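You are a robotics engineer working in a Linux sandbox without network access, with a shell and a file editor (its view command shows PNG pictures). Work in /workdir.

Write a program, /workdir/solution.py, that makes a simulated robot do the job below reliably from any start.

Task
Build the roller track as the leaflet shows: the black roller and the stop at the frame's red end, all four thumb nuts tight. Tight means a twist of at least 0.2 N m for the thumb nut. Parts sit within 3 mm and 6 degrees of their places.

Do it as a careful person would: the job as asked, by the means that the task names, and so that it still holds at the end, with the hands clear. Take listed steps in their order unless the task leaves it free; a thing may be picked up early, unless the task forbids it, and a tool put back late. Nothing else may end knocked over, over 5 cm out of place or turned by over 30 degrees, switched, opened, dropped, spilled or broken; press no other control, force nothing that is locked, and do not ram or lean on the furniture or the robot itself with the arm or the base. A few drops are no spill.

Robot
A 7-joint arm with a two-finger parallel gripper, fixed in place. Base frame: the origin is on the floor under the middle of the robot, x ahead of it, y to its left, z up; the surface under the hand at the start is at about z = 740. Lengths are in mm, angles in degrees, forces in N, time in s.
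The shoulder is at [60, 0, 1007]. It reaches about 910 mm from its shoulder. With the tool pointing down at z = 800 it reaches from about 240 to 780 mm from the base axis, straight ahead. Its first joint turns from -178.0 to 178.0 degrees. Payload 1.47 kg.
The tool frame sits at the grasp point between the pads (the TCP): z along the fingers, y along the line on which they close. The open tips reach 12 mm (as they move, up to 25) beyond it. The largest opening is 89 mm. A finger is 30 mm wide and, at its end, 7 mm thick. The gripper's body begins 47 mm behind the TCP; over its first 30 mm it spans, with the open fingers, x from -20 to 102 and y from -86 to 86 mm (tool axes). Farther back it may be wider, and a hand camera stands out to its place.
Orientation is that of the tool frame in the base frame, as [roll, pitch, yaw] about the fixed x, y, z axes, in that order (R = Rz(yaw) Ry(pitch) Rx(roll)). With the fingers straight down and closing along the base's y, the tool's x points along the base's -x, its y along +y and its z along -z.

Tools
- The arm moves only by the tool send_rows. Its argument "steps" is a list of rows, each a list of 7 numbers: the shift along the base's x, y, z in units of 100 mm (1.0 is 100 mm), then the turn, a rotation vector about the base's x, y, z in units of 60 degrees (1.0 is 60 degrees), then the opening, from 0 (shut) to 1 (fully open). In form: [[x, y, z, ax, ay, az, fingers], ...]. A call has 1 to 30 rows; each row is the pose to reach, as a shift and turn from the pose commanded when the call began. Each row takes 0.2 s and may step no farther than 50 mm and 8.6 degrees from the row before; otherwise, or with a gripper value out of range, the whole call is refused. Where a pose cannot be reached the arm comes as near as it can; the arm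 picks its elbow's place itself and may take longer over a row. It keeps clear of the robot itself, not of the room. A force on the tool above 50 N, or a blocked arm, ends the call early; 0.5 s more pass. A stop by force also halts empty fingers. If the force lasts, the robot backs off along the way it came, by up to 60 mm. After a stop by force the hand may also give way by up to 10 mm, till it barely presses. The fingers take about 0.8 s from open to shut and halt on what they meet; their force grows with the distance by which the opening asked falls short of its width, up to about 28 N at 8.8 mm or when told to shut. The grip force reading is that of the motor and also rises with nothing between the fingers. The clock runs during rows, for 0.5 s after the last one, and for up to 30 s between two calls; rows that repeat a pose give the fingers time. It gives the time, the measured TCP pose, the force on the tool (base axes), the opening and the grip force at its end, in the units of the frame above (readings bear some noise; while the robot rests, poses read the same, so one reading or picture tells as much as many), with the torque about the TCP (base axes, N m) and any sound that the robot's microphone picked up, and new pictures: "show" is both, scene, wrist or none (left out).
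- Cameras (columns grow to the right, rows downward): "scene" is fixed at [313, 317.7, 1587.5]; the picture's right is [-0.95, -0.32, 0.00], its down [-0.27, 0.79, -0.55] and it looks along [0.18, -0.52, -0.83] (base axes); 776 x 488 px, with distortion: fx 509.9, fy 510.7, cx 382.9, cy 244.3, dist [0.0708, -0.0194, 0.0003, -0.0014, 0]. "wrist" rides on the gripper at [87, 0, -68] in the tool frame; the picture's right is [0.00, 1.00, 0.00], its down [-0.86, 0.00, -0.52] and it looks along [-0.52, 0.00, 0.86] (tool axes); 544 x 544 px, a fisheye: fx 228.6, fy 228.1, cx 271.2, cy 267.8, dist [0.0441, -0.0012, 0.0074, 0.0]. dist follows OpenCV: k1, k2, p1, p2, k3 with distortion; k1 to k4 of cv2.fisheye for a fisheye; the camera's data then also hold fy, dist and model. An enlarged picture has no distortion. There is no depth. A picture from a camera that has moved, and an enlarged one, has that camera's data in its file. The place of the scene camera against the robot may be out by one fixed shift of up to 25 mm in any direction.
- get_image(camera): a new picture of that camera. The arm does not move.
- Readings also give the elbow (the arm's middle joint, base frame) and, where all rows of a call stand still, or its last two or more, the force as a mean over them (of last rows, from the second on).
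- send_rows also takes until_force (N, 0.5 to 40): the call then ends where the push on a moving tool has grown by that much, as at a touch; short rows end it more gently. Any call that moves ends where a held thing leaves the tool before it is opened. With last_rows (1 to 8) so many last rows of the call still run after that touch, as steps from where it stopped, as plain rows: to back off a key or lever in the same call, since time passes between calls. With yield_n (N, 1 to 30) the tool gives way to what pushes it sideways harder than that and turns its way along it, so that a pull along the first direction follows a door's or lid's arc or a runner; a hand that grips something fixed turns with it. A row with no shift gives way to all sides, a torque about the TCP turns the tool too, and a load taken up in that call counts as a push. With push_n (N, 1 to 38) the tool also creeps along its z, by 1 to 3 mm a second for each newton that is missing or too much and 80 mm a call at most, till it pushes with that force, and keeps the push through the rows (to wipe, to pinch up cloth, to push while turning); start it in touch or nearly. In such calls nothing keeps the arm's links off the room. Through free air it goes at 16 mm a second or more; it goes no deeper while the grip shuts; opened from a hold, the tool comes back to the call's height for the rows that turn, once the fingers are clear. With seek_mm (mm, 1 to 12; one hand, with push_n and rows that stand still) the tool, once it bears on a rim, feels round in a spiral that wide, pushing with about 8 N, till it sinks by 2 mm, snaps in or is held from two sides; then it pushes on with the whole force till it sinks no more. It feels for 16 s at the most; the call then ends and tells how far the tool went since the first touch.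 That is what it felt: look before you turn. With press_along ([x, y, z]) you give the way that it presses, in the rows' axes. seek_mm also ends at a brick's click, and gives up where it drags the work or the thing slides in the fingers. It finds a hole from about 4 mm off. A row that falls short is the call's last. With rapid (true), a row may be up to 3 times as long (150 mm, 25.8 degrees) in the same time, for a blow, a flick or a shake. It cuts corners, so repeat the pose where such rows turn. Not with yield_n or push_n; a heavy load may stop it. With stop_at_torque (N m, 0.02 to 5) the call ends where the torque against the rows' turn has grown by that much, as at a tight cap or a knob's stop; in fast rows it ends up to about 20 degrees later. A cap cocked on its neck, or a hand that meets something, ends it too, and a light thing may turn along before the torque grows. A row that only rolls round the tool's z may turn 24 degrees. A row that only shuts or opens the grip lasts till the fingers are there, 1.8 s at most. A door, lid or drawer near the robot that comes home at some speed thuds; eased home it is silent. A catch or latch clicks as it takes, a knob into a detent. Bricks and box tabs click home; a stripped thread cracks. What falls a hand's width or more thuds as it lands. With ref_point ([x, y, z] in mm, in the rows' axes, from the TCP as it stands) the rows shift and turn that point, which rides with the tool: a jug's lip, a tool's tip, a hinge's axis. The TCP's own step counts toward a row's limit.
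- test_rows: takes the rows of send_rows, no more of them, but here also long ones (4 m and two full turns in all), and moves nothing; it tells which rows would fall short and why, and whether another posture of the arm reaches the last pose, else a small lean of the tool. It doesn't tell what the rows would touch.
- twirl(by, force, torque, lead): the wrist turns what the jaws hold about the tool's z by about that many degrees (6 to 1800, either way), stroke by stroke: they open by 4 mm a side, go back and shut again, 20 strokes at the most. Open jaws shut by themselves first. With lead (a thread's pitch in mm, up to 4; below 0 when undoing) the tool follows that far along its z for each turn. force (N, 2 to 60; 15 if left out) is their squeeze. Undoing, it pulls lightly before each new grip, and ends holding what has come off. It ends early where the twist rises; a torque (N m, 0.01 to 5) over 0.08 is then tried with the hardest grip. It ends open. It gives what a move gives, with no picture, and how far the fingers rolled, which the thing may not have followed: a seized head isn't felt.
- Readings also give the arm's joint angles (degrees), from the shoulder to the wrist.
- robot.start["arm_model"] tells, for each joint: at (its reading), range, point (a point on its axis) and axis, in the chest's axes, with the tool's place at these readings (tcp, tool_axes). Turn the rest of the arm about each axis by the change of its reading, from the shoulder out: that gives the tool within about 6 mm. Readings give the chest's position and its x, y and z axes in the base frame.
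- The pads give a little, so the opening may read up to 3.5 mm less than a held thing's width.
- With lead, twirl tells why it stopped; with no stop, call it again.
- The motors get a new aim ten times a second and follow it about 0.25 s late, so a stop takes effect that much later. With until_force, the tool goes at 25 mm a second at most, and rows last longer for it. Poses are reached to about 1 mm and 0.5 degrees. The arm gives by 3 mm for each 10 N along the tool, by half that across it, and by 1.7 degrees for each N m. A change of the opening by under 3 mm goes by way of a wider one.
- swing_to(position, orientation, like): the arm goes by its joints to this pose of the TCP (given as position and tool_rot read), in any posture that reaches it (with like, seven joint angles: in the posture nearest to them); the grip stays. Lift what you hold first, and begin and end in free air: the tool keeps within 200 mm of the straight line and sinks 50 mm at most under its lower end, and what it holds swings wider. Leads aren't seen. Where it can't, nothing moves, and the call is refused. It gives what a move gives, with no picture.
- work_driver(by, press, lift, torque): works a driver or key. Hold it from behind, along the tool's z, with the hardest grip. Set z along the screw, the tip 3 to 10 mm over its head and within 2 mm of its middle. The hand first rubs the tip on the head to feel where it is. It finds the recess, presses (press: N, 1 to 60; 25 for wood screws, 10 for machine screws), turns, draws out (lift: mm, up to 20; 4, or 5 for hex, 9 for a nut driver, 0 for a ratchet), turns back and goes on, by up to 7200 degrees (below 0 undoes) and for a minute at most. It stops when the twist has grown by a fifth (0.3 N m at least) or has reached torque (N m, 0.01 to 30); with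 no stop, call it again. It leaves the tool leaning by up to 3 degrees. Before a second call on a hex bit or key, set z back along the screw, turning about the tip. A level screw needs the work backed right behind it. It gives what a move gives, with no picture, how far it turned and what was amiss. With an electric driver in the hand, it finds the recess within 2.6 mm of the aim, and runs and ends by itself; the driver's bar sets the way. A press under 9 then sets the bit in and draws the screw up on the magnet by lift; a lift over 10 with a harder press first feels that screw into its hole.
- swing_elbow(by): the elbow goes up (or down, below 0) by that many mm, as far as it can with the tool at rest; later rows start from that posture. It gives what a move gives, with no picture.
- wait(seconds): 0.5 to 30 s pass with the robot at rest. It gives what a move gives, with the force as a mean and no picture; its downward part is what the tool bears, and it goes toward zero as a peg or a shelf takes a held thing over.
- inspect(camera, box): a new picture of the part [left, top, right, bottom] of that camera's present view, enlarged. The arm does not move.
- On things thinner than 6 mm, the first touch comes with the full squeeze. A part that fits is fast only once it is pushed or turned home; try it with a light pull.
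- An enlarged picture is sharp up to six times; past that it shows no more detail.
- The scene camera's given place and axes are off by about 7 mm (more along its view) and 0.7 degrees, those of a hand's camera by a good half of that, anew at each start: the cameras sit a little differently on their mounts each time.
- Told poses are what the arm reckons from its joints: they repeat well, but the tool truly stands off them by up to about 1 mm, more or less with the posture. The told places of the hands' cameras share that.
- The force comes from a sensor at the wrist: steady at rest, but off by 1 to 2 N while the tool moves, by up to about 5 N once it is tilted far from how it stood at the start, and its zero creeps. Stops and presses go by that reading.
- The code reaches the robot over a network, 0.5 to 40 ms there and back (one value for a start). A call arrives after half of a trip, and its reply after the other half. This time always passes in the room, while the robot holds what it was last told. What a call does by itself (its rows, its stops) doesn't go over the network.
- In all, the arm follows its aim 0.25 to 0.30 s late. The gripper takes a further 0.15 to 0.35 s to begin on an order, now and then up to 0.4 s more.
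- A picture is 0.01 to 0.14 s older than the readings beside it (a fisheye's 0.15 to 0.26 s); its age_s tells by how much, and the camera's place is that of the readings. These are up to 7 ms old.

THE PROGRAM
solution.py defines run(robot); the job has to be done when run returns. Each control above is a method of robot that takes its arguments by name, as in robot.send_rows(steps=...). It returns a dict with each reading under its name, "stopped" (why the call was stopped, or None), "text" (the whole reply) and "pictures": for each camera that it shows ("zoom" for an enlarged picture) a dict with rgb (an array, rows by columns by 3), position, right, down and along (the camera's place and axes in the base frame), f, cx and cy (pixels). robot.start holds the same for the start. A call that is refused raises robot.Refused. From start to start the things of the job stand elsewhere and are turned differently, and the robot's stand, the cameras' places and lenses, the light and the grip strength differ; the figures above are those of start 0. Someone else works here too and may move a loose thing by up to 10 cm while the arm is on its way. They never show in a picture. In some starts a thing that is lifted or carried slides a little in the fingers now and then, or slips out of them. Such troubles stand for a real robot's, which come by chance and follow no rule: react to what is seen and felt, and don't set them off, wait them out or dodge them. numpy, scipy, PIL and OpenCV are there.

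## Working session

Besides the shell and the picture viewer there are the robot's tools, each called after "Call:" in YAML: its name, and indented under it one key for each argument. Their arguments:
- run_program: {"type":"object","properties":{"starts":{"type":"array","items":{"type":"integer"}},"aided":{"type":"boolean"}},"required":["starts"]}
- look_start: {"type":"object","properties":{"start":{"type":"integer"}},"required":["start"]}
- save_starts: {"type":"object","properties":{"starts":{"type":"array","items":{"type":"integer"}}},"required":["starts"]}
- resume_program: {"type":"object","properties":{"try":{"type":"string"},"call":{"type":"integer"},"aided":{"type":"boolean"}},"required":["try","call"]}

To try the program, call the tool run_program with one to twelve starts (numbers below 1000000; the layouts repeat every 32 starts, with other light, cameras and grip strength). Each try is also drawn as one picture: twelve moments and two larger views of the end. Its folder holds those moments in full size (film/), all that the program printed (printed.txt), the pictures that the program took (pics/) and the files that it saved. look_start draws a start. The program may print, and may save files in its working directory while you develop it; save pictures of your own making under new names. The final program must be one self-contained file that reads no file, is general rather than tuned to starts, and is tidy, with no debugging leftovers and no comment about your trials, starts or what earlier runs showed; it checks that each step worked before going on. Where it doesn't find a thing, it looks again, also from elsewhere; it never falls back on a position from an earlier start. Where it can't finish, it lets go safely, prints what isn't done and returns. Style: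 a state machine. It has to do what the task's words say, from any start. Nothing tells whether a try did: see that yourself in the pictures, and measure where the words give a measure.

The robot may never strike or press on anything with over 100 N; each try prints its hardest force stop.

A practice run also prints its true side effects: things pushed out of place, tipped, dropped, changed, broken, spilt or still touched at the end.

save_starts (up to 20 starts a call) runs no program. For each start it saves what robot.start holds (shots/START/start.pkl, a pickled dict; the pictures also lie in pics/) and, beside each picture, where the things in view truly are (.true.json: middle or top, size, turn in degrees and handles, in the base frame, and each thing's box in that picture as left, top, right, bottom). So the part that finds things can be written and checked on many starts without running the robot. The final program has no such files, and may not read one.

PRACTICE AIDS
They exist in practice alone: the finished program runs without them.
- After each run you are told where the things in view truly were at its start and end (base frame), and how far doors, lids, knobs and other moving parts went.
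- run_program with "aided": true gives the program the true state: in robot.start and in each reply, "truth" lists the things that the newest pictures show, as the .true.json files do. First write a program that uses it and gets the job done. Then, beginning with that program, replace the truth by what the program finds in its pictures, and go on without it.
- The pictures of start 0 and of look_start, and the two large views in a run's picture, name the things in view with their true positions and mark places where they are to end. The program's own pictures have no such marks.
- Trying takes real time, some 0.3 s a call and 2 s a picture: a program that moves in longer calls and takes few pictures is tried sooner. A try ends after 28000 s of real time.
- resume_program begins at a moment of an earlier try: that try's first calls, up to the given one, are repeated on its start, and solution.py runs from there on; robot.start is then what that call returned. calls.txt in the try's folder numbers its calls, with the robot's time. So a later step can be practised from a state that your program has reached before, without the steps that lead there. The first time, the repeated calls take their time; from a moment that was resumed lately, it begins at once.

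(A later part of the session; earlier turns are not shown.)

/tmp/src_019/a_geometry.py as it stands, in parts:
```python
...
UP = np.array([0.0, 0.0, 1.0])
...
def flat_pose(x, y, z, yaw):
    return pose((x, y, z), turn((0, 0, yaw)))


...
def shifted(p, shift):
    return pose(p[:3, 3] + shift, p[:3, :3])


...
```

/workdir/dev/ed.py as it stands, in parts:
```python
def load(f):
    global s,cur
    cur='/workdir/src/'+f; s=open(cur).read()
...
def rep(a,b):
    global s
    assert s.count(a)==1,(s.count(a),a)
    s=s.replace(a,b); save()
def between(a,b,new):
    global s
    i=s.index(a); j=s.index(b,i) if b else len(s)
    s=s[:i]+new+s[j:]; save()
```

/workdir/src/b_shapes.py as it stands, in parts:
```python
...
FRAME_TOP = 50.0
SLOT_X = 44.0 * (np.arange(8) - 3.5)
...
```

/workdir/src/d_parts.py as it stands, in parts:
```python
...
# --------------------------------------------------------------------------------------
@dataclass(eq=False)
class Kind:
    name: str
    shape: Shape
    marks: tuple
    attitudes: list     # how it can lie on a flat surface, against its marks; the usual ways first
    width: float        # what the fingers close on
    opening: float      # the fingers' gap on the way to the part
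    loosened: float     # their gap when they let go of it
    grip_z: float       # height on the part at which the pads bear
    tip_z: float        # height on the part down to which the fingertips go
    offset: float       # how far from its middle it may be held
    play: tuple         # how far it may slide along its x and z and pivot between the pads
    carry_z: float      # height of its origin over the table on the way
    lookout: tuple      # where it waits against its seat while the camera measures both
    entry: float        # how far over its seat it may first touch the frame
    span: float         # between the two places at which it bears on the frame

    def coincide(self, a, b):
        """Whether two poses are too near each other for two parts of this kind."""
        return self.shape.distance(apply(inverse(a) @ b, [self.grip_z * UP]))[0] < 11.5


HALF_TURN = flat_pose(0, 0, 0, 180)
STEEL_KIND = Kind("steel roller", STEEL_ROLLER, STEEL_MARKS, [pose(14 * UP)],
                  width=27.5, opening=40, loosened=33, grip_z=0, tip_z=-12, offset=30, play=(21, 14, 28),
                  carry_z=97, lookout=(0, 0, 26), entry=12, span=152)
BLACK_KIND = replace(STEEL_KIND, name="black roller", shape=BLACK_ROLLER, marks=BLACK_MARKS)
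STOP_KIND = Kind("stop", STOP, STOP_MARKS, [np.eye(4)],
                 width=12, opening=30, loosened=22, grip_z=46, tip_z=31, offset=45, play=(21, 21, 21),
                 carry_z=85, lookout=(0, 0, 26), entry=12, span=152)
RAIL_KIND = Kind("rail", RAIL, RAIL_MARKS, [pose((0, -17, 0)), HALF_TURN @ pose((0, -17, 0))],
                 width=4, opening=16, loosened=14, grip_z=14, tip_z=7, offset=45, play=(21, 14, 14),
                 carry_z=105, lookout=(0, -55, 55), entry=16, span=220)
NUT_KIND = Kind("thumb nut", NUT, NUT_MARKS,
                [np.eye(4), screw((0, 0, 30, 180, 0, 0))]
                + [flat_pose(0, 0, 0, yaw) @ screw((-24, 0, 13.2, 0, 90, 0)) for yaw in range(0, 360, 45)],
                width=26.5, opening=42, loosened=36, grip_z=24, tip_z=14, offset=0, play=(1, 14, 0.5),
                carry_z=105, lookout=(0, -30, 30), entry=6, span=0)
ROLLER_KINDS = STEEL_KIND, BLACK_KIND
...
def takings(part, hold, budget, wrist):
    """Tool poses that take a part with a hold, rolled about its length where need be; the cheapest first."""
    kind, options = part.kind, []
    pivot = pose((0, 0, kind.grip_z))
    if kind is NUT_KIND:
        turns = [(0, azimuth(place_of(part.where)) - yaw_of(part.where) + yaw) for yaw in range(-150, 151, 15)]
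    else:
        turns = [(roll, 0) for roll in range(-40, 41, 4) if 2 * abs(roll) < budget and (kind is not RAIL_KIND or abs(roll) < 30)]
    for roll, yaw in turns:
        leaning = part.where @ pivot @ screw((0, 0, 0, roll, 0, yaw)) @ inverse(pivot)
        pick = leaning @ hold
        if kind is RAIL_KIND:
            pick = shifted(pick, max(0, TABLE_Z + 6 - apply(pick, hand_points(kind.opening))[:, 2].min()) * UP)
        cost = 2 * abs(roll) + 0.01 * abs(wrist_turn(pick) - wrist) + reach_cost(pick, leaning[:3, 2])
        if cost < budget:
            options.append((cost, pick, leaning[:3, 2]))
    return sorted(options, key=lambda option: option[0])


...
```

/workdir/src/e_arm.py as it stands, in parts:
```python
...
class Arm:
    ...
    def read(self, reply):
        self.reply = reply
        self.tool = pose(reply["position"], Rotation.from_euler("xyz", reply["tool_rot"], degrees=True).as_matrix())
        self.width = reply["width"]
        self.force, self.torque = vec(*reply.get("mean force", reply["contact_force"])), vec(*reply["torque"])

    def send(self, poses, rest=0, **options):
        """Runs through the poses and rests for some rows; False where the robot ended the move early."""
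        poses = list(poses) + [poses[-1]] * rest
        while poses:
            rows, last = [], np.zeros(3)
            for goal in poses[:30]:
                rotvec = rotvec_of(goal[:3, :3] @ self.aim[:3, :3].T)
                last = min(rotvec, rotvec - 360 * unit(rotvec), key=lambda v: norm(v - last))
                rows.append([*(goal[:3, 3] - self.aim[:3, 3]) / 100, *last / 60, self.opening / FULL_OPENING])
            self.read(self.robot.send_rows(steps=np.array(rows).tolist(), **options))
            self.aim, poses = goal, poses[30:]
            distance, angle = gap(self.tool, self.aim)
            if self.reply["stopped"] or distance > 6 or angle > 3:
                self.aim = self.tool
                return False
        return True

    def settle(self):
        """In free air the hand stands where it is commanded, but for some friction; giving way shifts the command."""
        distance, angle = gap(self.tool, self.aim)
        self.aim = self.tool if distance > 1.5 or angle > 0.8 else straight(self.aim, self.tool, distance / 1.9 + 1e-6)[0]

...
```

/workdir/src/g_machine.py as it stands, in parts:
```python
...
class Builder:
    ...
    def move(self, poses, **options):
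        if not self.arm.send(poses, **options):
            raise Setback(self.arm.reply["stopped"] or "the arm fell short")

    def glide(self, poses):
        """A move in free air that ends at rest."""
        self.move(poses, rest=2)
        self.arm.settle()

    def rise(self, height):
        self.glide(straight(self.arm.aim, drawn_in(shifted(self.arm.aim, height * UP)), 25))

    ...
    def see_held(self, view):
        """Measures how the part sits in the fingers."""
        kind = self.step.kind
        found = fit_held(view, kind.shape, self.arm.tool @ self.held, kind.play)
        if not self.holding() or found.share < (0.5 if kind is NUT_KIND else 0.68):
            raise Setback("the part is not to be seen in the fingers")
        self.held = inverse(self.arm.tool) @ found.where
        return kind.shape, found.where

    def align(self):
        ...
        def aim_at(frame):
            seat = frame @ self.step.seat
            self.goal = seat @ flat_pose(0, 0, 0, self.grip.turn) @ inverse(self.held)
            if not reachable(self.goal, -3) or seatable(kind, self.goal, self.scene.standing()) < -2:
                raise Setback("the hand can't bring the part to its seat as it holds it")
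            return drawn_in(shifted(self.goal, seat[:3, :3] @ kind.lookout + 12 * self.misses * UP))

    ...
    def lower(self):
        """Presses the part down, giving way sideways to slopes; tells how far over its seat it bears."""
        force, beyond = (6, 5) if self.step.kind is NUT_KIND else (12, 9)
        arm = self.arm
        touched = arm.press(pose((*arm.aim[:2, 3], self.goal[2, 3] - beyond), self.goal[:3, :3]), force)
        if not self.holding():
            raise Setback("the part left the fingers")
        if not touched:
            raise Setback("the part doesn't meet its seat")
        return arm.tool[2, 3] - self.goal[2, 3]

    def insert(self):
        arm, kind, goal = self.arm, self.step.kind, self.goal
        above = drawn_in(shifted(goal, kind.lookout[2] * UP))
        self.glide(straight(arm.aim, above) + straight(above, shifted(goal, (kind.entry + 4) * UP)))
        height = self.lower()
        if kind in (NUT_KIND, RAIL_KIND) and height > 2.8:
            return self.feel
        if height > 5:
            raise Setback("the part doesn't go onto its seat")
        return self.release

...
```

```bash
cd /workdir && cat src/c_vision.py
```

```text
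# --------------------------------------------------------------------------------------
# Pictures: colours, and fitting a shape's edges to what a camera saw.
# --------------------------------------------------------------------------------------
TABLE_COLOUR = vec(0.40, 0.55, 0.45)


def ramp(values, low, high):
    return np.clip((values - low) / (high - low), 0, 1).astype(np.float32)


def table_colour(rgb):
    """The colour of the green table top in a picture, or None where little of it shows."""
    pixels = rgb[::3, ::3].reshape(-1, 3).astype(float) + 1
    pixels = pixels[(pixels.min(1) > 25) & (pixels.max(1) < 245)]
    tint = np.log(pixels[:, [0, 2]] / pixels[:, [1]])
    green = (tint.sum(1) < -0.25) & (tint[:, 0] < 0.0) & (tint[:, 1] < 0.12) & (tint[:, 1] > -0.65)
    if green.sum() < 600:
        return None
    centre = np.median(tint[green], 0)
    for _ in range(3):
        green = np.linalg.norm(tint - centre, axis=1) < 0.1
        if green.sum() < 300:
            return None
        centre = np.median(tint[green], 0)
    return np.exp(vec(centre[0], 0, centre[1])) * np.percentile(pixels[green, 1], 70)


class View:
    """A picture with its camera. Colours are scaled so that the table has its usual colour."""

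    def __init__(self, picture, table, mount, tool, width):
        self.picture, self.tool, self.width = picture, tool, width
        axes = np.column_stack([picture["right"], picture["down"], picture["along"]])
        self.told = pose(picture["position"], Rotation.from_matrix(axes).as_matrix())
        self.set_mount(mount)
        self.rgb = (picture["rgb"] * (TABLE_COLOUR / table)).astype(np.float32)
        self.scores = {}

    def set_mount(self, mount):
        self.camera, self.free = self.told @ screw(mount), None

    def project(self, points, camera=None):
        pic = self.picture
        x, y, z = np.moveaxis(apply(inverse(self.camera if camera is None else camera), points), -1, 0)
        off = np.hypot(x, y) + 1e-9
        angle = np.minimum(np.arctan2(off, z), 1.6)
        scale = angle * np.polyval([*pic["dist"][::-1], 1], angle ** 2) / off
        return np.stack([pic["f"] * x * scale + pic["cx"], pic["fy"] * y * scale + pic["cy"]], -1)

    def shows(self, pixels):
        """Whether pixels lie within the lens's circle and clear of the hand."""
        if self.free is None:
            free = np.zeros(self.rgb.shape[:2], np.uint8)
            cv2.circle(free, (int(self.picture["cx"]), int(self.picture["cy"])), len(free) // 2 - 9, 1, -1)
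            for low, high, *_ in hand_shape(self.width).boxes:
                outline = self.project(apply(self.tool, grid(*np.linspace(low, high, 5).T)))
                cv2.fillConvexPoly(free, cv2.convexHull(np.round(outline).astype(np.int32)), 0)
            free[:4], free[-4:], free[:, :4], free[:, -4:] = 0, 0, 0, 0
            self.free = free.astype(np.float32)
        return self.sample(self.free, pixels) > 0.9

    def score(self, colour):
        """How much each pixel looks like a colour, from 0 to 1."""
        if colour not in self.scores:
            smooth = cv2.GaussianBlur(self.rgb, (0, 0), 0.6)
            r, g, b = np.moveaxis(np.log(smooth + 0.03), -1, 0)
            light = smooth.mean(-1)
            glare = 1 + 2.2 * ramp(light, 0.55, 0.95)
            green = ramp(g - r, 0.08, 0.2) * ramp(g - b, 0.0, 0.1)
            warm = ramp(r - g, -0.15, 0.0) * ramp(r - g, 0.9, 0.6) * ramp(r - b, 0.2, 0.45) * ramp(g - b, 1.1, 0.8)
            grey = ramp(np.abs(r - b), 0.6, 0.2) * ramp(light, 0.15, 0.35) * (1 - green)
            self.scores[colour] = {
                NOTHING: lambda: green,
                BLUE: lambda: ramp(b - np.maximum(r, g), 0.0, 0.2) * ramp(b - r, 0.1, 0.35),
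                RED: lambda: ramp(r - g, 0.35, 0.8),
                YELLOW: lambda: ramp((g - b) * glare, 0.45, 0.95) * ramp(r - g, 0.7, 0.45) * ramp(r - g, -0.1, 0.03),
                BRASS: lambda: ramp(g - b, 0.3, 0.6) * ramp(r - g, -0.2, -0.05),
                WOOD: lambda: warm,
                PALE: lambda: warm * ramp(light, 0.25, 0.62),
                PAPER: lambda: ramp(light, 0.35, 0.5) * ramp(np.hypot(r - g, g - b), 0.3, 0.2),
                GREY: lambda: grey,
                STEEL: lambda: grey,
                BLACK: lambda: ramp(light, 0.42, 0.24) * ramp(np.hypot(r - g, g - b), 0.33, 0.15),
            }[colour]()
        return self.scores[colour]

    def sample(self, image, pixels):
        spots = np.atleast_3d(pixels[None] if pixels.ndim == 2 else pixels).astype(np.float32)
        values = cv2.remap(image, spots[..., 0], spots[..., 1], cv2.INTER_LINEAR, borderMode=cv2.BORDER_REPLICATE)
        return values[0] if pixels.ndim == 2 else values


def cast(things, eye, targets):
    """Depth and colour of what is seen first from the eye toward each target."""
    rays = unit(targets - eye)
    depth, colour = np.full(len(rays), np.inf), np.full(len(rays), NOTHING)
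    for shape, where in things:
        near, own = shape.cast(apply(inverse(where), eye), rays @ where[:3, :3])
        colour = np.where(near < depth, own, colour)
        depth = np.minimum(near, depth)
    return depth, colour


def visible_edges(view, shape, where, others=()):
    """Edge points of a shape (in its own frame) at which its colour ends, their normals in the picture, colours."""
    eye = place_of(view.camera)
    points, tangents, corners, fillets, colours = shape.edges(apply(inverse(where), eye))
    keep = view.shows(view.project(apply(where, points)))
    if not keep.any():
        return points[keep], np.zeros((0, 2)), colours[keep]
    points, tangents, corners, fillets, colours = (a[keep] for a in (points, tangents, corners, fillets, colours))
    world, along = apply(where, points), tangents @ where[:3, :3].T
    distance = np.linalg.norm(world - eye, axis=1)
    across = np.cross(along, unit(world - eye))
    steep = np.linalg.norm(across, axis=1) > 0.25
    across = unit(across)
    pixel = (distance / 230)[:, None]
    things = [(shape, where), *others]
    probes = np.concatenate([world + across * pixel * k for k in (-2.5, -0.3, 0.3, 2.5)])
    depth, seen = (a.reshape(4, -1) for a in cast(things, eye, probes))
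    own = seen == colours
    outward = (own[0] & own[1] & ~own[2] & ~own[3]).astype(int) - (own[3] & own[2] & ~own[1] & ~own[0])
    keep = steep & (outward != 0) & (depth[1:3].min(0) > distance - 5)
    keep &= view.shows(view.project(probes)).reshape(4, -1).all(0)
    across = across * outward[:, None]
    local = across @ where[:3, :3]
    rounded = (local * corners).sum(1) > 0.9
    points = points + (fillets * rounded)[:, None] * (local - corners)
    world = apply(where, points)
    here = view.project(world)
    normals = unit(view.project(world + along * 0.1) - here)[:, ::-1] * (1, -1)
    normals *= np.sign((normals * (view.project(world + across * 0.1) - here)).sum(1))[:, None]
    return points[keep], normals[keep], colours[keep]


def find_edges(view, pixels, normals, colours, reach):
    """Searches along each normal for where its colour ends; gives the offsets, NaN where none is seen."""
    offsets = np.arange(-reach - 3, reach + 3.1, 0.5)
    lines = pixels[:, None] + offsets[:, None] * normals[:, None]
    kernel = vec(1, 1, 1, 1, 0.5, 0, -0.5, -1, -1, -1, -1)[None] / 4.5
    drop = np.zeros(lines.shape[:2], np.float32)
    for colour in np.unique(colours):
        by_contrast = colour in (STEEL, HOLE)
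        profile = view.sample(view.rgb if by_contrast else view.score(colour), lines[colours == colour])
        step = cv2.filter2D(profile, -1, kernel, borderType=cv2.BORDER_REPLICATE)
        drop[colours == colour] = ramp(np.linalg.norm(step, axis=2), 0.03, 0.15) if by_contrast else step
    best = np.argmax(drop * (np.abs(offsets) <= reach) * (1 - 0.3 * np.abs(offsets) / reach), 1)
    strength, found = drop[np.arange(len(best)), best], offsets[best]
    near = np.arange(-2.5, 2.6, 0.5)
    for _ in range(2):
        rgb = view.sample(view.rgb, pixels[:, None] + (found[:, None] + near)[..., None] * normals[:, None])
        contrast = rgb[:, :2].mean(1) - rgb[:, -2:].mean(1)
        slope = np.maximum(((rgb[:, :-1] - rgb[:, 1:]) * contrast[:, None]).sum(-1), 0) ** 2 + 1e-12
        found = found + (slope * (near[:-1] + 0.25)).sum(1) / slope.sum(1)
    return np.where(strength > 0.25, found, np.nan)


def solve(residuals, start, spread, tolerance):
    """Robust least squares near a start value, with a weak pull toward zero of the given spread."""
    value, pull = np.array(start, float), np.diag(0.25 / np.asarray(spread, float) ** 2)
    base = residuals(value)
    slopes = np.column_stack([(residuals(value + step) - base) / 0.01 for step in 0.01 * np.eye(len(value))])
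    change = np.zeros(len(value))
    for limit in tolerance * vec(4, 2, 1, 1, 1, 1):
        weighted = slopes.T / (1 + ((base + slopes @ change) / limit) ** 2) ** 2
        change = -np.linalg.solve(weighted @ slopes + pull, weighted @ base + pull @ value)
    return value + change


def match(view, shape, where, others, reach):
    """Pairs the shape's visible edge points with edges of the picture."""
    points, normals, colours = visible_edges(view, shape, where, others)
    if not len(points):
        return points, normals, np.zeros((0, 2)), np.zeros(0)
    pixels = view.project(apply(where, points))
    offsets = find_edges(view, pixels, normals, colours, reach)
    found = np.isfinite(offsets)
    return points[found], normals[found], (pixels + offsets[:, None] * normals)[found], offsets


@dataclass
class Fit:
    where: np.ndarray
    share: float = 0.0      # of the shape's visible edge points, those that the picture bears out
    support: float = 0.0    # their number, less half of the others


def judged(where, offsets, tolerance=1.2):
    agree = np.abs(offsets) < tolerance
    if len(agree) < 12:
        return Fit(where)
    return Fit(where, float(agree.mean()), float(1.5 * agree.sum() - 0.5 * len(agree)))


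ON_TABLE = vec(30, 30, 0.02, 0.005, 0.005, 10)
ANYHOW = vec(20, 20, 12, 6, 10, 10)


def fit(view, shape, guess, spread, others=(), reaches=(12, 6, 3, 2), attitude=np.eye(4)):
    """The pose near a guess at which a shape's edges meet the picture's.

    The spread tells how far it may shift and turn about the guess's axes, in which it has the given attitude."""
    def moved(six):
        return guess @ screw(six) @ attitude

    def residuals(six):
        return ((view.project(apply(moved(six), points)) - targets) * normals).sum(1)

    value = np.zeros(6)
    for reach in reaches:
        points, normals, targets, _ = match(view, shape, moved(value), others, reach)
        if len(points) < 10:
            return Fit(guess @ attitude)
        value = solve(residuals, value, spread, max(0.8, reach / 3))
    return judged(moved(value), match(view, shape, moved(value), others, 3)[3])


def fit_lengthwise(view, shape, guess, spread, others):
    """Tries a long thing all along its own x, where only its ends and holes tell the right place."""
    places = [guess @ pose((x, 0, 0)) for x in sorted(range(-100, 101, 4), key=abs)]
    tries = [judged(where, match(view, shape, where, others, 4)[3], 5) for where in places]
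    return fit(view, shape, max(tries, key=lambda found: found.support).where, spread, others, (5, 3, 2))


def fit_held(view, shape, guess, play):
    """Fits a part between the pads, where it can only slide along its x and z and pivot about its y."""
    spread = vec(play[0] / 3, 0.3, play[1] / 3, 0.05, play[2] / 3, 0.1)
    best = Fit(guess)
    for x, z, pitch in sorted(grid(*(7 * np.arange(-(most // 7), most // 7 + 1) for most in play)), key=norm):
        attempt = fit(view, shape, guess @ screw((x, 0, z, 0, pitch, 0)), spread, (), (10, 5, 3, 2))
        if abs((inverse(view.tool) @ attempt.where)[1, 3]) < 2:
            best = max(best, attempt, key=lambda found: found.share)
        if best.share > 0.78:
            break
    unmoved = fit(view, shape, guess, spread * (1, 1, 0.003, 1, 0.003, 1), (), (6, 3, 2))
    return unmoved if unmoved.share > best.share - 0.04 else best


def calibrate(views, frame):
    """The hand camera's offset on its mount and the frame's pose, from several views of the frame."""
    value = np.zeros(9)
    for reach in (20, 12, 6, 3, 2, 2):
        for view in views:
            view.set_mount(value[:6])
        pairs = [match(view, FRAME, frame @ flat_pose(*value[6:8], 0, value[8]), (), reach) for view in views]

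        def residuals(nine):
            where = frame @ flat_pose(*nine[6:8], 0, nine[8])
            return np.concatenate([
                ((view.project(apply(where, points), view.told @ screw(nine[:6])) - targets) * normals).sum(1)
                for view, (points, normals, targets, _) in zip(views, pairs)])

        value = solve(residuals, value, (4, 4, 6, 0.6, 0.6, 0.6, 20, 20, 5), max(0.8, reach / 3))
    for view in views:
        view.set_mount(value[:6])
    return value[:6], judged(frame @ flat_pose(*value[6:8], 0, value[8]), np.concatenate([pair[3] for pair in pairs]))


def search(view, marks, centre, span, yaws, known=(), lift=0.0):
    """Flat poses near a point at which marks inside a thing show its colour and marks round it don't; best first.

    Where the hand hides the view, or a known thing accounts for the colour, the picture tells nothing."""
    colour, inside, outside = marks
    points, cell = np.concatenate([inside, outside]), 4.0
    weights = np.r_[np.full(len(inside), 1 / len(inside)), np.full(len(outside), -1 / len(outside))]
    half, margin = int(span / cell), int(np.hypot(points[:, 0], points[:, 1]).max() / cell) + 1
    axis, size = cell * np.arange(-half - margin, half + margin + 1), 2 * half + 1
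    maps = {}
    for z in np.unique(points[:, 2]):
        plane = np.dstack(np.broadcast_arrays(centre[0] + axis[:, None], centre[1] + axis, TABLE_Z + lift + z))
        pixels = view.project(plane)
        values = view.sample(view.score(colour), pixels)
        likely = values > 0.3
        expected = cast(known, place_of(view.camera), plane[likely])[1]
        values[likely] = np.where((expected == colour) | (expected == PAPER), 0.3, values[likely])
        maps[z] = np.where(view.shows(pixels), values, np.float32(0.3))
    scores = np.zeros((len(yaws), size, size), np.float32)
    for score, yaw in zip(scores, yaws):
        cells = np.round(points @ turn((0, 0, yaw))[:2].T / cell).astype(int) + margin
        for (i, j), z, weight in zip(cells, points[:, 2], weights):
            score += np.float32(weight) * maps[z][i:i + size, j:j + size]
    best, found = scores.max(0), []
    while len(found) < 8 and best.max() > 0.25:
        i, j = np.unravel_index(np.argmax(best), best.shape)
        x, y = centre[0] + axis[margin + i], centre[1] + axis[margin + j]
        found.append((flat_pose(x, y, TABLE_Z + lift, yaws[np.argmax(scores[:, i, j])]), float(best[i, j])))
        best[max(i - 5, 0):i + 6, max(j - 5, 0):j + 6] = 0
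    return found
```

```bash
cd /workdir && cat src/f_scene.py; cat dev/build.sh dev/trace.py dev/ed.py dev/sum.py dev/c.sh dev/show.sh dev/snap.py; ls runs | tail -20
```

```text
# --------------------------------------------------------------------------------------
# What stands where, as far as the pictures have shown it.
# --------------------------------------------------------------------------------------
EITHER_WAY = np.eye(4), HALF_TURN
ALL_YAWS = np.arange(0, 180, 3)


def apart(where, point):
    return norm((place_of(where) - point)[:2])


def sight(view, shape, guesses, others=()):
    """The best fit near guesses of a shape that stands on the table, or None."""
    fits = [fit(view, shape, guess, ON_TABLE, others, (20, 12, 6, 3, 2)) for guess in guesses]
    return max((found for found in fits if found.share > 0.55), key=lambda found: found.support, default=None)


def candidates(view, marks, centre, span, count=3, variants=(np.eye(4),), known=(), lift=0.0):
    yaws = [0] if marks is NUT_MARKS else ALL_YAWS
    found = search(view, marks, centre, span, yaws, known, lift)
    return [guess @ variant for guess, _ in found[:count] for variant in variants]


def distinct(kind, fits, share):
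    """Of fits that the picture bears out to a share, the best one for each part."""
    kept = []
    for found in sorted(fits, key=lambda found: -found.support):
        if found.share > share and not any(kind.coincide(other.where, found.where) for other in kept):
            kept.append(found)
    return kept


def face_up(roller):
    """A roller's pose, spun about its axle so that its z points as far up as it can."""
    across = unit(np.cross(UP, roller[:3, 0]))
    return pose(place_of(roller), np.column_stack([roller[:3, 0], across, np.cross(roller[:3, 0], across)]))


def fit_stray(view, kind, guess, attitude, known, raised):
    """Fits a part that lies flat on the table, or at any slant on something else. It can't lie inside of things."""
    def attempt(start, reaches):
        found = fit(view, kind.shape, start, spread, known, reaches, attitude)
        if kind is RAIL_KIND and found.share > 0.4:
            found = fit_lengthwise(view, RAIL, found.where, spread, known)
        inside = clearance(apply(found.where, kind.shape.edges(300 * UP)[0]), known) < -5
        return Fit(found.where) if inside else found

    spread = ANYHOW if raised else ON_TABLE * (1, 1, 1, 1, 1, 3)
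    best = attempt(guess, (16, 10, 6, 3, 2))
    if not raised:
        return replace(best, support=1.15 * best.support)
    if kind is not RAIL_KIND:
        ray = unit(place_of(guess) - place_of(view.camera))
        for depth, slant in product((0, -10, 10), (12, -12, 24, -24) if kind in ROLLER_KINDS else (0,)):
            start = shifted(guess, depth * ray) @ attitude @ screw((0, 0, 0, 0, slant, 0)) @ inverse(attitude)
            best = max(best, attempt(start, (14, 10, 6, 4, 3, 2)), key=lambda found: found.support)
    return best


def redness(view, frame):
    pixels = view.project(apply(frame, grid(np.arange(166, 186, 3), (-100, -90, -80, 80, 90, 100), FRAME_TOP)))
    return float((view.sample(view.score(RED), pixels) * view.shows(pixels)).sum())


class Scene:
    def __init__(self):
        self.frame, self.track = None, FRAME
        self.fixtures, self.loose, self.vacated = {}, [], []
        self.racked = [None] * len(RACK_PLACES)

    def built(self):
        return [] if self.frame is None else [(self.track, self.frame)]

    def standing(self):
        return self.built() + list(self.fixtures.values())

    def parts(self, kind):
        return [part for part in self.loose if part.kind is kind]

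    def things(self, but=None, kind=None):
        """All that is known to stand on the table, but for one part or all parts of one kind."""
        parts = [(part.kind.shape, part.where) for part in self.loose if part is not but and part.kind is not kind]
        return self.standing() + parts

    def see_frame(self, view, others=(), needed=True):
        """The frame's pose in this picture, which shares the errors of the arm's present posture."""
        found = fit(view, self.track, self.frame, (20, 20, 1, 0.1, 0.1, 6), others)
        if not needed and (found.share < 0.55 or found.support < 80):
            return self.frame
        distance, angle = gap(found.where, self.frame)
        if found.share < (0.4 if distance < 5 and angle < 1.5 else 0.55):
            guesses = candidates(view, FRAME_MARKS, place_of(self.frame), 130, variants=EITHER_WAY)
            guesses = [guess for guess in guesses if gap(guess, self.frame)[1] < 90]
            found = sight(view, self.track, guesses, others)
            if not found:
                raise Setback("the frame is not to be seen")
        self.frame = levelled(found.where)
        return found.where

    def see_leaflet(self, view):
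        centre = place_of(self.frame)
        outward = azimuth(centre)
        found = search(view, LEAFLET_MARKS, centre + 200 * toward(outward), 250, outward - 90 + np.arange(-60, 61, 3))
        if found:
            self.fixtures["leaflet"] = LEAFLET, found[0][0] @ LEAFLET_LEAN

    def see_rack(self, view, centre, span):
        """Finds the rack; its slots look alike, so each pose is weighed against those a slot farther on."""
        known = [self.fixtures["rack"][1]] if "rack" in self.fixtures else []
        found = sight(view, FULL_RACK, known) or sight(view, FULL_RACK, candidates(view, RACK_MARKS, centre, span))
        if not found:
            return False
        best = found
        for shift in (53, -53, 106, -106):
            other = fit(view, FULL_RACK, found.where @ pose((0, shift, 0)), ON_TABLE, (), (4, 2))
            best = other if other.support > best.support + 6 * len(known) else best
        rack = min((best.where @ way for way in EITHER_WAY), key=lambda where: sum(gap(where, k)[1] for k in known))
        self.fixtures["rack"] = RACK, levelled(rack)
        return True

    def see_racked(self, view):
        """Notes for each slot in plain view whether a steel roller, the black one or none lies in it."""
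        rack, eye = self.fixtures["rack"][1], place_of(view.camera)
        for k, place in enumerate(RACK_PLACES):
            where = rack @ place
            facing = unit(np.cross(where[:3, 0], np.cross(eye - place_of(where), where[:3, 0])))
            points = apply(where, grid(np.linspace(-55, 55, 12), (-4, 0, 4), 0)) + 13 * unit(facing + UP)
            behind = cast([(STEEL_ROLLER, rack @ other) for other in RACK_PLACES if other is not place], eye, points)[1]
            pixels = view.project(points[view.shows(view.project(points)) & (behind == NOTHING)])
            if len(pixels) >= 9:
                wood, table, black = (view.sample(view.score(colour), pixels).mean() for colour in (WOOD, NOTHING, BLACK))
                self.racked[k] = None if wood + table > 0.6 else BLACK_KIND if black > 0.65 else STEEL_KIND

    def see_rollers(self, view, centre, span):
        """Lists the rollers in the rack. Those right under the camera have to lie straight in their slots."""
        if not self.see_rack(view, centre, span + 160):
            return
        self.see_racked(view)
        rack = self.fixtures["rack"][1]
        self.loose = [part for part in self.loose if part.slot is None]
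        strays = [part for part in self.loose if part.kind in ROLLER_KINDS]
        racked = [Part(kind, rack @ RACK_PLACES[k], k) for k, kind in enumerate(self.racked) if kind]
        self.loose += [part for part in racked if not any(part.kind.coincide(part.where, s.where) for s in strays)]
        for part in racked:
            if part in self.loose and gap(part.where, view.tool)[0] < 190:
                found = fit(view, part.kind.shape, part.where, (2, 1, 0.5, 0.01, 0.3, 0.5), self.things(part), (4, 2))
                if found.share < 0.5 and found.support < 0:
                    self.taken(part)

    def see_stop(self, view, centre, span):
        guesses = candidates(view, STOP_MARKS, centre, span, known=self.built())
        found = sight(view, STOP_IN_HOLDER, guesses, self.built())
        if found and found.support > 25:
            self.fixtures["holder"] = HOLDER, found.where
            self.note(STOP_KIND, [Fit(found.where @ pose(7 * UP))])

    def see_rails(self, view, centre, span):
        others = self.things(kind=RAIL_KIND)
        guesses = candidates(view, RAIL_MARKS, centre, span, 4, RAIL_KIND.attitudes, self.built())
        fits = [fit(view, RAIL, guess, ON_TABLE, others, (20, 12, 6, 3, 2)) for guess in guesses]
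        fits = [fit_lengthwise(view, RAIL, found.where, ON_TABLE, others) for found in distinct(RAIL_KIND, fits, 0.4)]
        self.note(RAIL_KIND, distinct(RAIL_KIND, fits, 0.7))

    def see_nuts(self, view, centre, span):
        guesses = candidates(view, NUT_MARKS, centre, span, 8, known=self.built())
        fits = [fit(view, NUT, guess, ON_TABLE, self.built(), (8, 4, 2)) for guess in guesses]
        self.note(NUT_KIND, distinct(NUT_KIND, fits, 0.7))

    def see_parts(self, view, kind, centre, span):
        """Brings up to date which parts of a kind lie ready near a point."""
        self.loose = [part for part in self.loose if part.kind is not kind or apart(part.where, centre) > span / 2]
        see = {STOP_KIND: self.see_stop, RAIL_KIND: self.see_rails, NUT_KIND: self.see_nuts}.get(kind, self.see_rollers)
        see(view, centre, span)

    def see_strays(self, view, kind, centre, span):
        """Adds a part that lies anyhow near a point, on the table or on top of other things."""
        known, fits = self.things(), []
        for lift in (0, 22, 48):
            for guess in candidates(view, kind.marks, centre, span, 2, known=known, lift=lift):
                fits += [fit_stray(view, kind, guess, attitude, known, lift > 0) for attitude in kind.attitudes]
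        found = max(fits, key=lambda attempt: attempt.support, default=None)
        if found and found.share > 0.6 and found.support > 15:
            self.loose.append(Part(kind, face_up(found.where) if kind in ROLLER_KINDS else found.where, stray=True))

    def note(self, kind, fits):
        """Lists parts that were seen, in place of earlier sightings of the same."""
        for found in fits:
            self.loose = [part for part in self.loose if part.kind is not kind or not kind.coincide(found.where, part.where)]
            if clearance(apply(found.where, [kind.grip_z * UP]), self.built()) > 10:
                self.loose.append(Part(kind, found.where))

    def see_seated(self, view, kind, seat):
        """The part on its seat if the picture bears that out better than a part caught high above it, else None."""
        frame = self.see_frame(view, [(kind.shape, self.frame @ seat)])
        if kind is NUT_KIND:
            spread, lifts = (0.7, 0.7, 2, 0.5, 0.5, 0.1), [(0, 0), (-6, 0)]
        else:
            slant = np.degrees(kind.entry / kind.span)
            spread = (2, 0.3, 0.05, 0.1, 0.05, 0.2)
            lifts = [(0, 0), (kind.entry / 2, slant), (kind.entry / 2, -slant), (kind.entry, 0)]
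        fits = [fit(view, kind.shape, frame @ seat @ screw((0, 0, z, 0, angle, 0)), spread, [(self.track, frame)], (5, 3, 2))
                for z, angle in lifts]
        best = max(fits, key=lambda found: found.share + 0.06 * (found is fits[0]))
        aside = norm((inverse(frame @ seat) @ best.where)[:2, 3])
        return best.where if best.share > 0.5 and aside < 2.8 and (best is fits[0] or kind is NUT_KIND) else None

    def taken(self, part):
        self.loose.remove(part)
        if part.slot is not None:
            self.racked[part.slot] = None
        if part.kind is NUT_KIND and not part.stray:
            self.vacated.append(place_of(part.where))

    def free_spots(self, nut):
        """Places on the table where a nut has stood or this one lies, with nothing else near."""
        head = apply(nut.where, NUT_KIND.grip_z * UP)
        spots = self.vacated + [head] * bool(head[2] < TABLE_Z + 18)
        return [spot for spot in spots if clearance(vec(*spot[:2], TABLE_Z + 28), self.things(nut)) > 25]
#!/bin/bash
# build.sh [extra files]: solution.py from src, with practice-only files appended
cd /workdir; cat src/*.py "$@" > solution.py; python3 -c "import ast;ast.parse(open('/workdir/solution.py').read())" && wc -l solution.py


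# ======== practice-only tracing ========
import os, pickle, time, traceback
np.set_printoptions(precision=2, suppress=True, linewidth=250)
LOG = open('log.txt', 'w')
LOOKS = []
WATCHDOG = 1600
def P(*a): print(*a, file=LOG, flush=True)
def fmt(w): return '(%.1f %.1f %.1f | %.2f %.2f %.2f)' % (*place_of(w), *Rotation.from_matrix(w[:3, :3]).as_euler('xyz', degrees=True))
class Spy:
    def __init__(s, robot): s.r = robot; s.start = robot.start; s.Refused = robot.Refused; s.n = 0; s.last = None
    def __getattr__(s, name):
        def call(**k):
            if s.last and s.last.get('time', 0) - s.start.get('time', 0) > WATCHDOG: raise RuntimeError('watchdog')
            out = getattr(s.r, name)(**k); s.n += 1; s.last = out; return out
        return call
_send, _look, _fit, _cal = Arm.send, Arm.look, fit, calibrate
def send(a, poses, rest=0, **o):
    ok = _send(a, poses, rest, **o); l = a.reply; g = poses[-1]
    P('  #%d t%.1f n%d' % (a.robot.n, l['time'], len(poses)), ' '.join('%s=%s' % (k[:9], v) for k, v in o.items()), place_of(a.tool).round(1), np.round(tool_angles(a.tool), 1), 'e', (place_of(a.tool) - place_of(g)).round(1), 'F', a.force.round(1), 'T', a.torque, 'w', a.width, l['grip_force'], 'q', np.round(l['joint angles']).astype(int), 'S%.0f' % stretch(a.tool), '' if ok else 'STOP ' + (l['stopped'] or 'short')[:90], l.get('sound', ''))
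    if 'seek_mm' in o: P('      seek', l.get('the tool went since the first touch'), l['stopped'])
    return ok
TOLD = []
def look(a):
    v = _look(a); tr = a.robot.last.get('truth'); S = B.scene
    LOOKS.append(dict(n=a.robot.n, tool=a.tool, width=a.width, mount=a.mount, table=a.table, truth=tr, state=B.state, step=B.step.name if B.step else '', held=B.held, frame=S.frame,
                      fixtures={k: w for k, (_, w) in S.fixtures.items()}, loose=[(p.kind.name, p.where, p.slot, p.stray) for p in S.loose], vacated=list(S.vacated), done=[s.done for s in B.steps]))
    pickle.dump(LOOKS, open('looks.pkl', 'wb')); P('  #%d LOOK %d' % (a.robot.n, len(LOOKS) - 1)); return v
DEPTH = [0]
def logged(f, tag):
    def g(view, shape, guess, *a, **k):
        DEPTH[0] += 1; t0 = time.process_time()
        try: r = f(view, shape, guess, *a, **k)
        finally: DEPTH[0] -= 1
        name = next((n for n, s in globals().items() if s is shape), 'track' if shape is B.scene.track else 'joined')
        if not DEPTH[0]: P('     ', tag, name, 'q%.2f s%.0f' % (r.share, r.support), fmt(r.where), 'moved', fmt(inverse(guess) @ r.where), '%.1fs' % (time.process_time() - t0))
        return r
    return g
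fit, fit_held = logged(fit, 'fit'), logged(fit_held, 'held')
def quiet(f, tag):
    def g(S, view, kind, *a):
        DEPTH[0] += 1; t0 = time.process_time()
        try: return f(S, view, kind, *a)
        finally:
            DEPTH[0] -= 1
            P('     ', tag, '%.1fs' % (time.process_time() - t0), *[('S' if p.stray else '') + ('slot%d' % p.slot if p.slot is not None else fmt(p.where)) for p in S.parts(kind)])
    return g
Scene.see_parts, Scene.see_strays = quiet(Scene.see_parts, 'parts'), quiet(Scene.see_strays, 'strays')
_pr = print
def print(*a, **k): _pr(*a, **(k or dict(file=LOG, flush=True)))
def calibrate(views, frame):
    m, f = _cal(views, frame); P('      cal', m, fmt(f.where), f.share); return m, f
_ps = plan_strokes
def plan_strokes(*a):
    r = _ps(*a); P('      strokes', r); return r
Arm.send, Arm.look = send, look
def traced(name):
    f = getattr(Builder, name)
    def g(b):
        b.state = name; P('==', name, '|', b.step.name if b.step else '', '' if b.held is None else 'held ' + fmt(inverse(b.held)))
        try: return f(b)
        except Setback as e: P('!! SETBACK', e); raise
    setattr(Builder, name, g)
import inspect as _i
_src = ['find_frame', 'calibrate', 'survey', 'approach', 'take', 'align', 'insert', 'release', 'screw_on', 'tighten', 'recover', 'finish', 'put_down', 'check', 'hunt', 'feel']
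for _n in _src:
    if hasattr(Builder, _n): traced(_n)
def run(robot):
    global B
    B = Builder(Spy(robot)); B.state = ''
    try: B.run()
    except Exception: P(traceback.format_exc()); _pr(traceback.format_exc()[-400:])
    P('END', B.arm.reply['time']); _pr('done', sum(s.done for s in B.steps))
def load(f):
    global s,cur
    cur='/workdir/src/'+f; s=open(cur).read()
def save(): open(cur,'w').write(s)
def rep(a,b):
    global s
    assert s.count(a)==1,(s.count(a),a)
    s=s.replace(a,b); save()
def between(a,b,new):
    global s
    i=s.index(a); j=s.index(b,i) if b else len(s)
    s=s[:i]+new+s[j:]; save()
import sys,glob,re
for d in sorted(glob.glob(f'/workdir/runs/{sys.argv[1]}_start*'),key=lambda s:int(s.split('start')[-1])):
    try: L=open(d+'/log.txt').read().split('\n')
    except Exception: print(d,'no log'); continue
    out=[];last=None
    for n,l in enumerate(L):
        if l.startswith(('Setback','NOT SEATED','Traceback')) or l.startswith('Not done') and not L[n-1].startswith('Not done'):
            t=l.replace('Setback at ','').replace('steel roller in ','').replace('thumb nut on the','nut').replace('rail at the ','').replace('stopped in ','')[:95]
            if t==last: out[-1]+='+' if len(out[-1])<120 else ''
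            else: out.append(f'L{n} {t}')
            last=t
    print(d.split('/')[-1],next((l for l in L[::-1] if l.startswith('END')),'?'),*out,sep='\n   ' if out else ' ')
#!/bin/bash
# c.sh run from to : compact log lines
sed -n "$2,$3p" /workdir/runs/$1/log.txt | sed -E 's/ +/ /g; s/\[ /[/g; s/ \]/]/g; s/stopped in row/row/; s/-0\.00/0/g; s/0\.00/0/g; s/the force on the tool changed by as much.*/touch/; s/the torque against.*/torque/; s/thumb nut on the/nut/; s/ q \[[^]]*\]//' | cut -c1-${W:-200}
#!/bin/bash
# show.sh run pattern_from [n lines]: compact log excerpt
awk -v p="$2" -v n="${3:-30}" 'f==0&&$0~p{f=1} f&&c++<n' /workdir/runs/$1/log.txt | sed -E 's/ +/ /g; s/\[ /[/g; s/ \]/]/g; s/stopped in row/row/; s/-0\.00/0/g; s/0\.00/0/g' | cut -c1-${W:-200}
# snap.py RUN LOOK -> dev/_snap.py : state of a traced run at a look, for resumed experiments
import sys,pickle,base64
L=pickle.load(open(f'/workdir/runs/{sys.argv[1]}/looks.pkl','rb'))[int(sys.argv[2])]
L.pop('truth')
import numpy as np
def plain(x):
    if isinstance(x,np.ndarray): return {'__a':x.tolist()}
    if isinstance(x,dict): return {k:plain(v) for k,v in x.items()}
    if isinstance(x,(list,tuple)): return [plain(v) for v in x]
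    if isinstance(x,np.generic): return x.item()
    return x
open('/workdir/dev/_snap.py','w').write('''
def _un(x):
    if isinstance(x, dict): return np.array(x['__a']) if '__a' in x else {k: _un(v) for k, v in x.items()}
    return [_un(v) for v in x] if isinstance(x, list) else x
SNAP = _un(%r)
def restored(robot):
    global B
    B = Builder(Spy(robot)); B.state = 'exp'; i = SNAP; S = B.scene
    B.arm.mount, B.arm.table, S.frame, B.held = i['mount'], i['table'], i['frame'], i['held']
    B.steps = leaflet_steps(np.sign(S.frame[:3, 1] @ (place_of(S.frame) - SHOULDER)))
    for s, d in zip(B.steps, i['done']):
        s.done = d
        if d: S.track = S.track.joined(s.kind.shape, shifted(s.seat, -6 * UP) if s.kind is NUT_KIND else s.seat, s.kind is RAIL_KIND)
    B.step = next((s for s in B.steps if s.name == i['step']), None)
    S.fixtures = {k: ({'leaflet': LEAFLET, 'rack': RACK, 'holder': HOLDER}[k], w) for k, w in i['fixtures'].items()}
    K = {k.name: k for k in (STEEL_KIND, BLACK_KIND, STOP_KIND, RAIL_KIND, NUT_KIND)}
    S.loose = [Part(K[n], w, *s) for n, w, *s in i['loose']]; S.vacated = i.get('vacated', [])
    for p in S.loose:
        if p.slot is not None: S.racked[p.slot] = p.kind
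    if B.held is not None: B.arm.opening = 0
    return B
''' % plain(L))
print('call',L['n'],L['state'],L['step'])
019_start0
019_start11
019_start2
019_start23
019_start3
019_start5
019_start6
019_start7
020_start0
020_start1
020_start10
020_start11
020_start12
020_start13
020_start14
020_start23
020_start3
020_start4
020_start8
020_start9
```

```bash
cd /workdir && cp -r src /tmp/src_020 && cat > /tmp/e1.py <<'EOF'
exec(open('/workdir/dev/ed.py').read())
load('e_arm.py')
rep('''            if self.reply["stopped"] or distance > 6 or angle > 3:
                self.aim = self.tool
                return False
''','''            if self.reply["stopped"]:
                self.aim = self.tool
            if self.reply["stopped"] or distance > 6 or angle > 3:
                return False
''')
load('g_machine.py')
rep('''        self.move(poses, rest=2)
        self.arm.settle()
''','''        try:
            self.move(poses, rest=2)
        finally:
            self.arm.settle()
''')
rep("force, beyond = (6, 5) if self.step.kind is NUT_KIND else (12, 9)","force, beyond = (6, 5) if self.step.kind is NUT_KIND else (7, 9)")
rep("found.share < (0.5 if kind is NUT_KIND else 0.68)","found.share < (0.4 if kind is NUT_KIND else 0.68)")
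rep("seat[:3, :3] @ kind.lookout + 12 * self.misses * UP","seat[:3, :3] @ self.step.lookout + 12 * self.misses * UP")
rep("shifted(goal, kind.lookout[2] * UP)","shifted(goal, self.step.lookout[2] * UP)")
load('f_scene.py')
rep("(20, 20, 1, 0.1, 0.1, 6)","(20, 20, 0.15, 0.03, 0.03, 6)")
load('d_parts.py')
rep("    lookout: tuple      # where it waits against its seat while the camera measures both\n","")
rep("carry_z=97, lookout=(0, 0, 26), entry","carry_z=97, entry")
rep("carry_z=85, lookout=(0, 0, 26), entry","carry_z=85, entry")
rep("carry_z=105, lookout=(0, -55, 55), entry","carry_z=105, entry")
rep("carry_z=105, lookout=(0, -30, 30), entry","carry_z=105, entry")
rep("width=12, opening=30,","width=12, opening=42,")
rep("for roll in range(-40, 41, 4) if","for roll in range(-48, 49, 4) if")
between('''@dataclass(eq=False)
class Step:''','''

# --------------------------------------------------------------------------------------
# Planning''','''@dataclass(eq=False)
class Step:
    name: str
    kind: Kind
    seat: np.ndarray    # the part's pose on the frame
    lookout: tuple      # where it waits against its seat while the camera measures both
    done: bool = False


def leaflet_steps(far):
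    """The leaflet's steps in their order; far is the sign of the frame's y on the side away from the robot."""
    steps = []
    for k, kind in enumerate([STEEL_KIND] * 6 + [BLACK_KIND, STOP_KIND]):
        seat = flat_pose(SLOT_X[k], 0, 30 if kind is STOP_KIND else 41, 90)
        steps.append(Step(f"{kind.name} in slot {k + 1}", kind, seat, (0, 0, 26)))
    sides = ("far", far), ("near", -far)
    for name, side in sides:
        seat = flat_pose(0, 75 * side, FRAME_TOP, 90 - 90 * side)
        steps.append(Step(f"{name} rail", RAIL_KIND, seat, (0, -55, 55)))
    for (name, side), (end, x) in product(sides, (("red", 110), ("plain", -110))):
        seat, lookout = flat_pose(x, 96 * side, 60, 90 - 90 * far), (0, -30 * (side == far), 30)
        steps.append(Step(f"thumb nut on the {name} rail at the {end} end", NUT_KIND, seat, lookout))
    return steps
''')
EOF
python3 /tmp/e1.py && dev/build.sh dev/trace.py && cat dev/layouts.py | head -60; grep -n "aim" src/*.py | wc -l
```

```text
1717 solution.py
exec(open('/workdir/dev/use.py').read())
exec(open('/workdir/dev/truth.py').read())
def need(T):
    z=T[:3,2]; c=T[:3,3]-246.8*z-SHOULDER; a=c@z; return np.hypot(a,np.sqrt(c@c-a*a)-76)
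def layout(n):
    T=truth(n); f=T['track frame'][0]
    F=flat_pose(*(vec(*f['centre'])-3*toward(f['yaw']))[:2],740,f['yaw'])
    br=T['brake roller'][0]; rc=np.mean([r['centre'] for r in T['steel roller']+[br]],0)
    return dict(F=F,rack=flat_pose(*rc[:2],740,br['yaw']),rails=[tpose(t) for t in T['guide rail']],stop=tpose(T['end stop'][0]),nuts=[vec(*t['centre']) for t in T['thumb nut']],leaf=T.get('roller track leaflet',[None])[0])
def rectp(W,a,b): return apply(W,[[-a,-b,0],[a,-b,0],[a,b,0],[-a,b,0]])[:,:2]
42
```

```bash
cd /workdir && cat dev/use.py dev/truth.py; sed -n 1,5p dev/x.py; ls /tmp/*.py
```

```text
import glob,pickle,sys,time,os
from PIL import Image
for _f in sorted(glob.glob('/workdir/src/*.py')): exec(compile(open(_f).read(),_f,'exec'))
np.set_printoptions(precision=2,suppress=True,linewidth=200)
def load(d):
    L=pickle.load(open(f'/workdir/runs/{d}/log.pkl','rb'))
    T=None
    if isinstance(L,tuple): L,T=L
    V=[]; tc=None
    for l in L:
        c=table_colour(l[1]['rgb']); tc=c if c is not None else tc
        v=View(l[1],tc,np.zeros(6),pose(l[2],l[3]),l[5] if len(l)>5 else 89); v.tag=l[0]; v.truth=l[4]; V.append(v)
    return V,T
def draw(view,things,others=(),scale=2,im=None,crop=None):
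    if im is None: im=cv2.resize(view.picture['rgb'],None,fx=scale,fy=scale,interpolation=cv2.INTER_CUBIC)
    for shape,where in things:
        P,N,C=visible_edges(view,shape,where,others)
        if not len(P): continue
        px=view.project(apply(where,P)); o=find_edges(view,px,N,C,3)
        for p,x in zip(px,o):
            c=(0,255,0) if abs(x)<0.6 else (255,255,0) if abs(x)<1.2 else (255,0,0) if np.isfinite(x) else (255,0,255)
            cv2.circle(im,tuple(np.round(((p+.5)*scale-.5)*16).astype(int).tolist()),16,c,-1,cv2.LINE_AA,4)
    return im
def tile(ims,cols,out='/workdir/v/a.png'):
    h=max(i.shape[0] for i in ims);w=max(i.shape[1] for i in ims)
    M=np.zeros((-(-len(ims)//cols)*h,cols*w,3),np.uint8)
    for k,i in enumerate(ims):
        if i.dtype!=np.uint8: i=np.clip(i*255,0,255).astype(np.uint8)
        if i.ndim==2: i=np.dstack([i]*3)
        M[k//cols*h:k//cols*h+i.shape[0],k%cols*w:k%cols*w+i.shape[1]]=i
    Image.fromarray(M).save(out)
def rect(view,W,xr,yr,res=0.25,grid=10):
    xs=np.arange(xr[0],xr[1],res); ys=np.arange(yr[1],yr[0],-res)
    X,Y=np.meshgrid(xs,ys)
    uv=view.project(apply(W,np.dstack([X,Y,0*X]))).astype(np.float32)
    im=cv2.remap(view.picture['rgb'],uv[...,0],uv[...,1],cv2.INTER_CUBIC).copy()
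    if grid:
        for x in np.arange(np.ceil(xr[0]/grid)*grid,xr[1],grid):
            u=int(round((x-xr[0])/res)); im[::4,min(u,im.shape[1]-1)]=(255,0,255); cv2.putText(im,'%g'%x,(u+1,10),0,.35,(255,255,0))
        for y in np.arange(np.ceil(yr[0]/grid)*grid,yr[1],grid):
            v=int(round((yr[1]-y)/res)); im[min(v,im.shape[0]-1),::4]=(255,0,255); cv2.putText(im,'%g'%y,(1,v-1),0,.35,(255,255,0))
    return im
def tpose(t,z=740,dyaw=0): return flat_pose(*t['centre'][:2],z,t['yaw']+dyaw)
import json
def looks(d):
    """Views of a traced run, each with .info (the tracer's record)."""
    L=pickle.load(open(f'/workdir/runs/{d}/looks.pkl','rb')); V=[]
    files=[f for f in sorted(glob.glob(f'/workdir/runs/{d}/pics/*_wrist.png'),key=lambda f:int(os.path.basename(f).split('_')[0])) if not f.endswith('/000_wrist.png')]
    byn={int(os.path.basename(f).split('_')[0]):f for f in files}
    for k,l in enumerate(L):
        f=files[k] if len(files)>=len(L) else None
        if f is None: break
        p=json.load(open(f[:-3]+'json')); p['rgb']=np.array(Image.open(f).convert('RGB'))
        v=View(p,l['table'],l['mount'],l['tool'],l['width']); v.info=l; v.file=f; V.append(v)
    return V
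def near(truth,name,p):
    c=[t for t in truth or [] if name in t['name']]
    return min(c,key=lambda t:norm(np.subtract(t['centre'],p))) if c else None
def far_of(F): return np.sign(F[:3,1]@(place_of(F)-SHOULDER))
def step_of(i): return next(s for s in leaflet_steps(far_of(i['frame'])) if s.name==i['step'])
def track_of(i):
    t=FRAME
    for s,d in zip(leaflet_steps(far_of(i['frame'])),i['done']):
        if d: t=t.joined(s.kind.shape,shifted(s.seat,-6*UP) if s.kind is NUT_KIND else s.seat,s.kind is RAIL_KIND)
    return t
def six(w): return np.r_[place_of(w),rotvec_of(w[:3,:3])]
KINDS={k.name:k for k in (STEEL_KIND,BLACK_KIND,STOP_KIND,RAIL_KIND,NUT_KIND)}
TNAME={'steel roller':'steel roller','black roller':'brake','stop':'end stop','rail':'guide rail','thumb nut':'thumb nut'}
CENTRE={'rail':(0,17,10),'stop':(0,0,27),'thumb nut':(0,0,15)}
def scene_of(i):
    S=Scene(); S.frame=i['frame']; S.track=track_of(i)
    S.fixtures={k:({'leaflet':LEAFLET,'rack':RACK,'holder':HOLDER}[k],w) for k,w in i['fixtures'].items()}
    S.loose=[Part(KINDS[n],w,s) for n,w,s,*_ in i['loose']]
    for p in S.loose:
        if p.slot is not None: S.racked[p.slot]=p.kind
    return S
def versus(i,kind,w):
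    c=apply(w,CENTRE.get(kind.name,(0,0,0))); t=near(i['truth'],TNAME[kind.name],c)
    return 'none' if t is None else '%s yaw%.0f/%d tilt%.0f/%d'%(((c-t['centre'])@turn((0,0,yaw_of(w)))).round(1),yaw_of(w),t['yaw'],np.degrees(np.arccos(min(1,w[2,2]))),t['tilt'])
import json
def truth(s):
    T={}
    for c in ['scene','wrist']:
        for x in json.load(open(f'/workdir/shots/{s}/pics/000_{c}.true.json'))['things']: T[(x['name'],tuple(x['centre']))]=x
    D={}
    for k,x in T.items(): D.setdefault(k[0],[]).append(x)
    return D
def run(robot):
    B = restored(robot); a = B.arm; S = B.scene
    try:
        seat = S.frame @ B.step.seat; goal = seat @ inverse(B.held); R = seat[:3, :3]
        hover = shifted(goal, 34 * UP)
/tmp/a.py
/tmp/c1.py
/tmp/c2.py
/tmp/c3.py
/tmp/c4.py
/tmp/c5.py
/tmp/e.py
/tmp/e1.py
/tmp/f_old.py
/tmp/t.py
/tmp/t1.py
/tmp/t2.py
/tmp/t3.py
/tmp/t4.py
/tmp/t5.py
```

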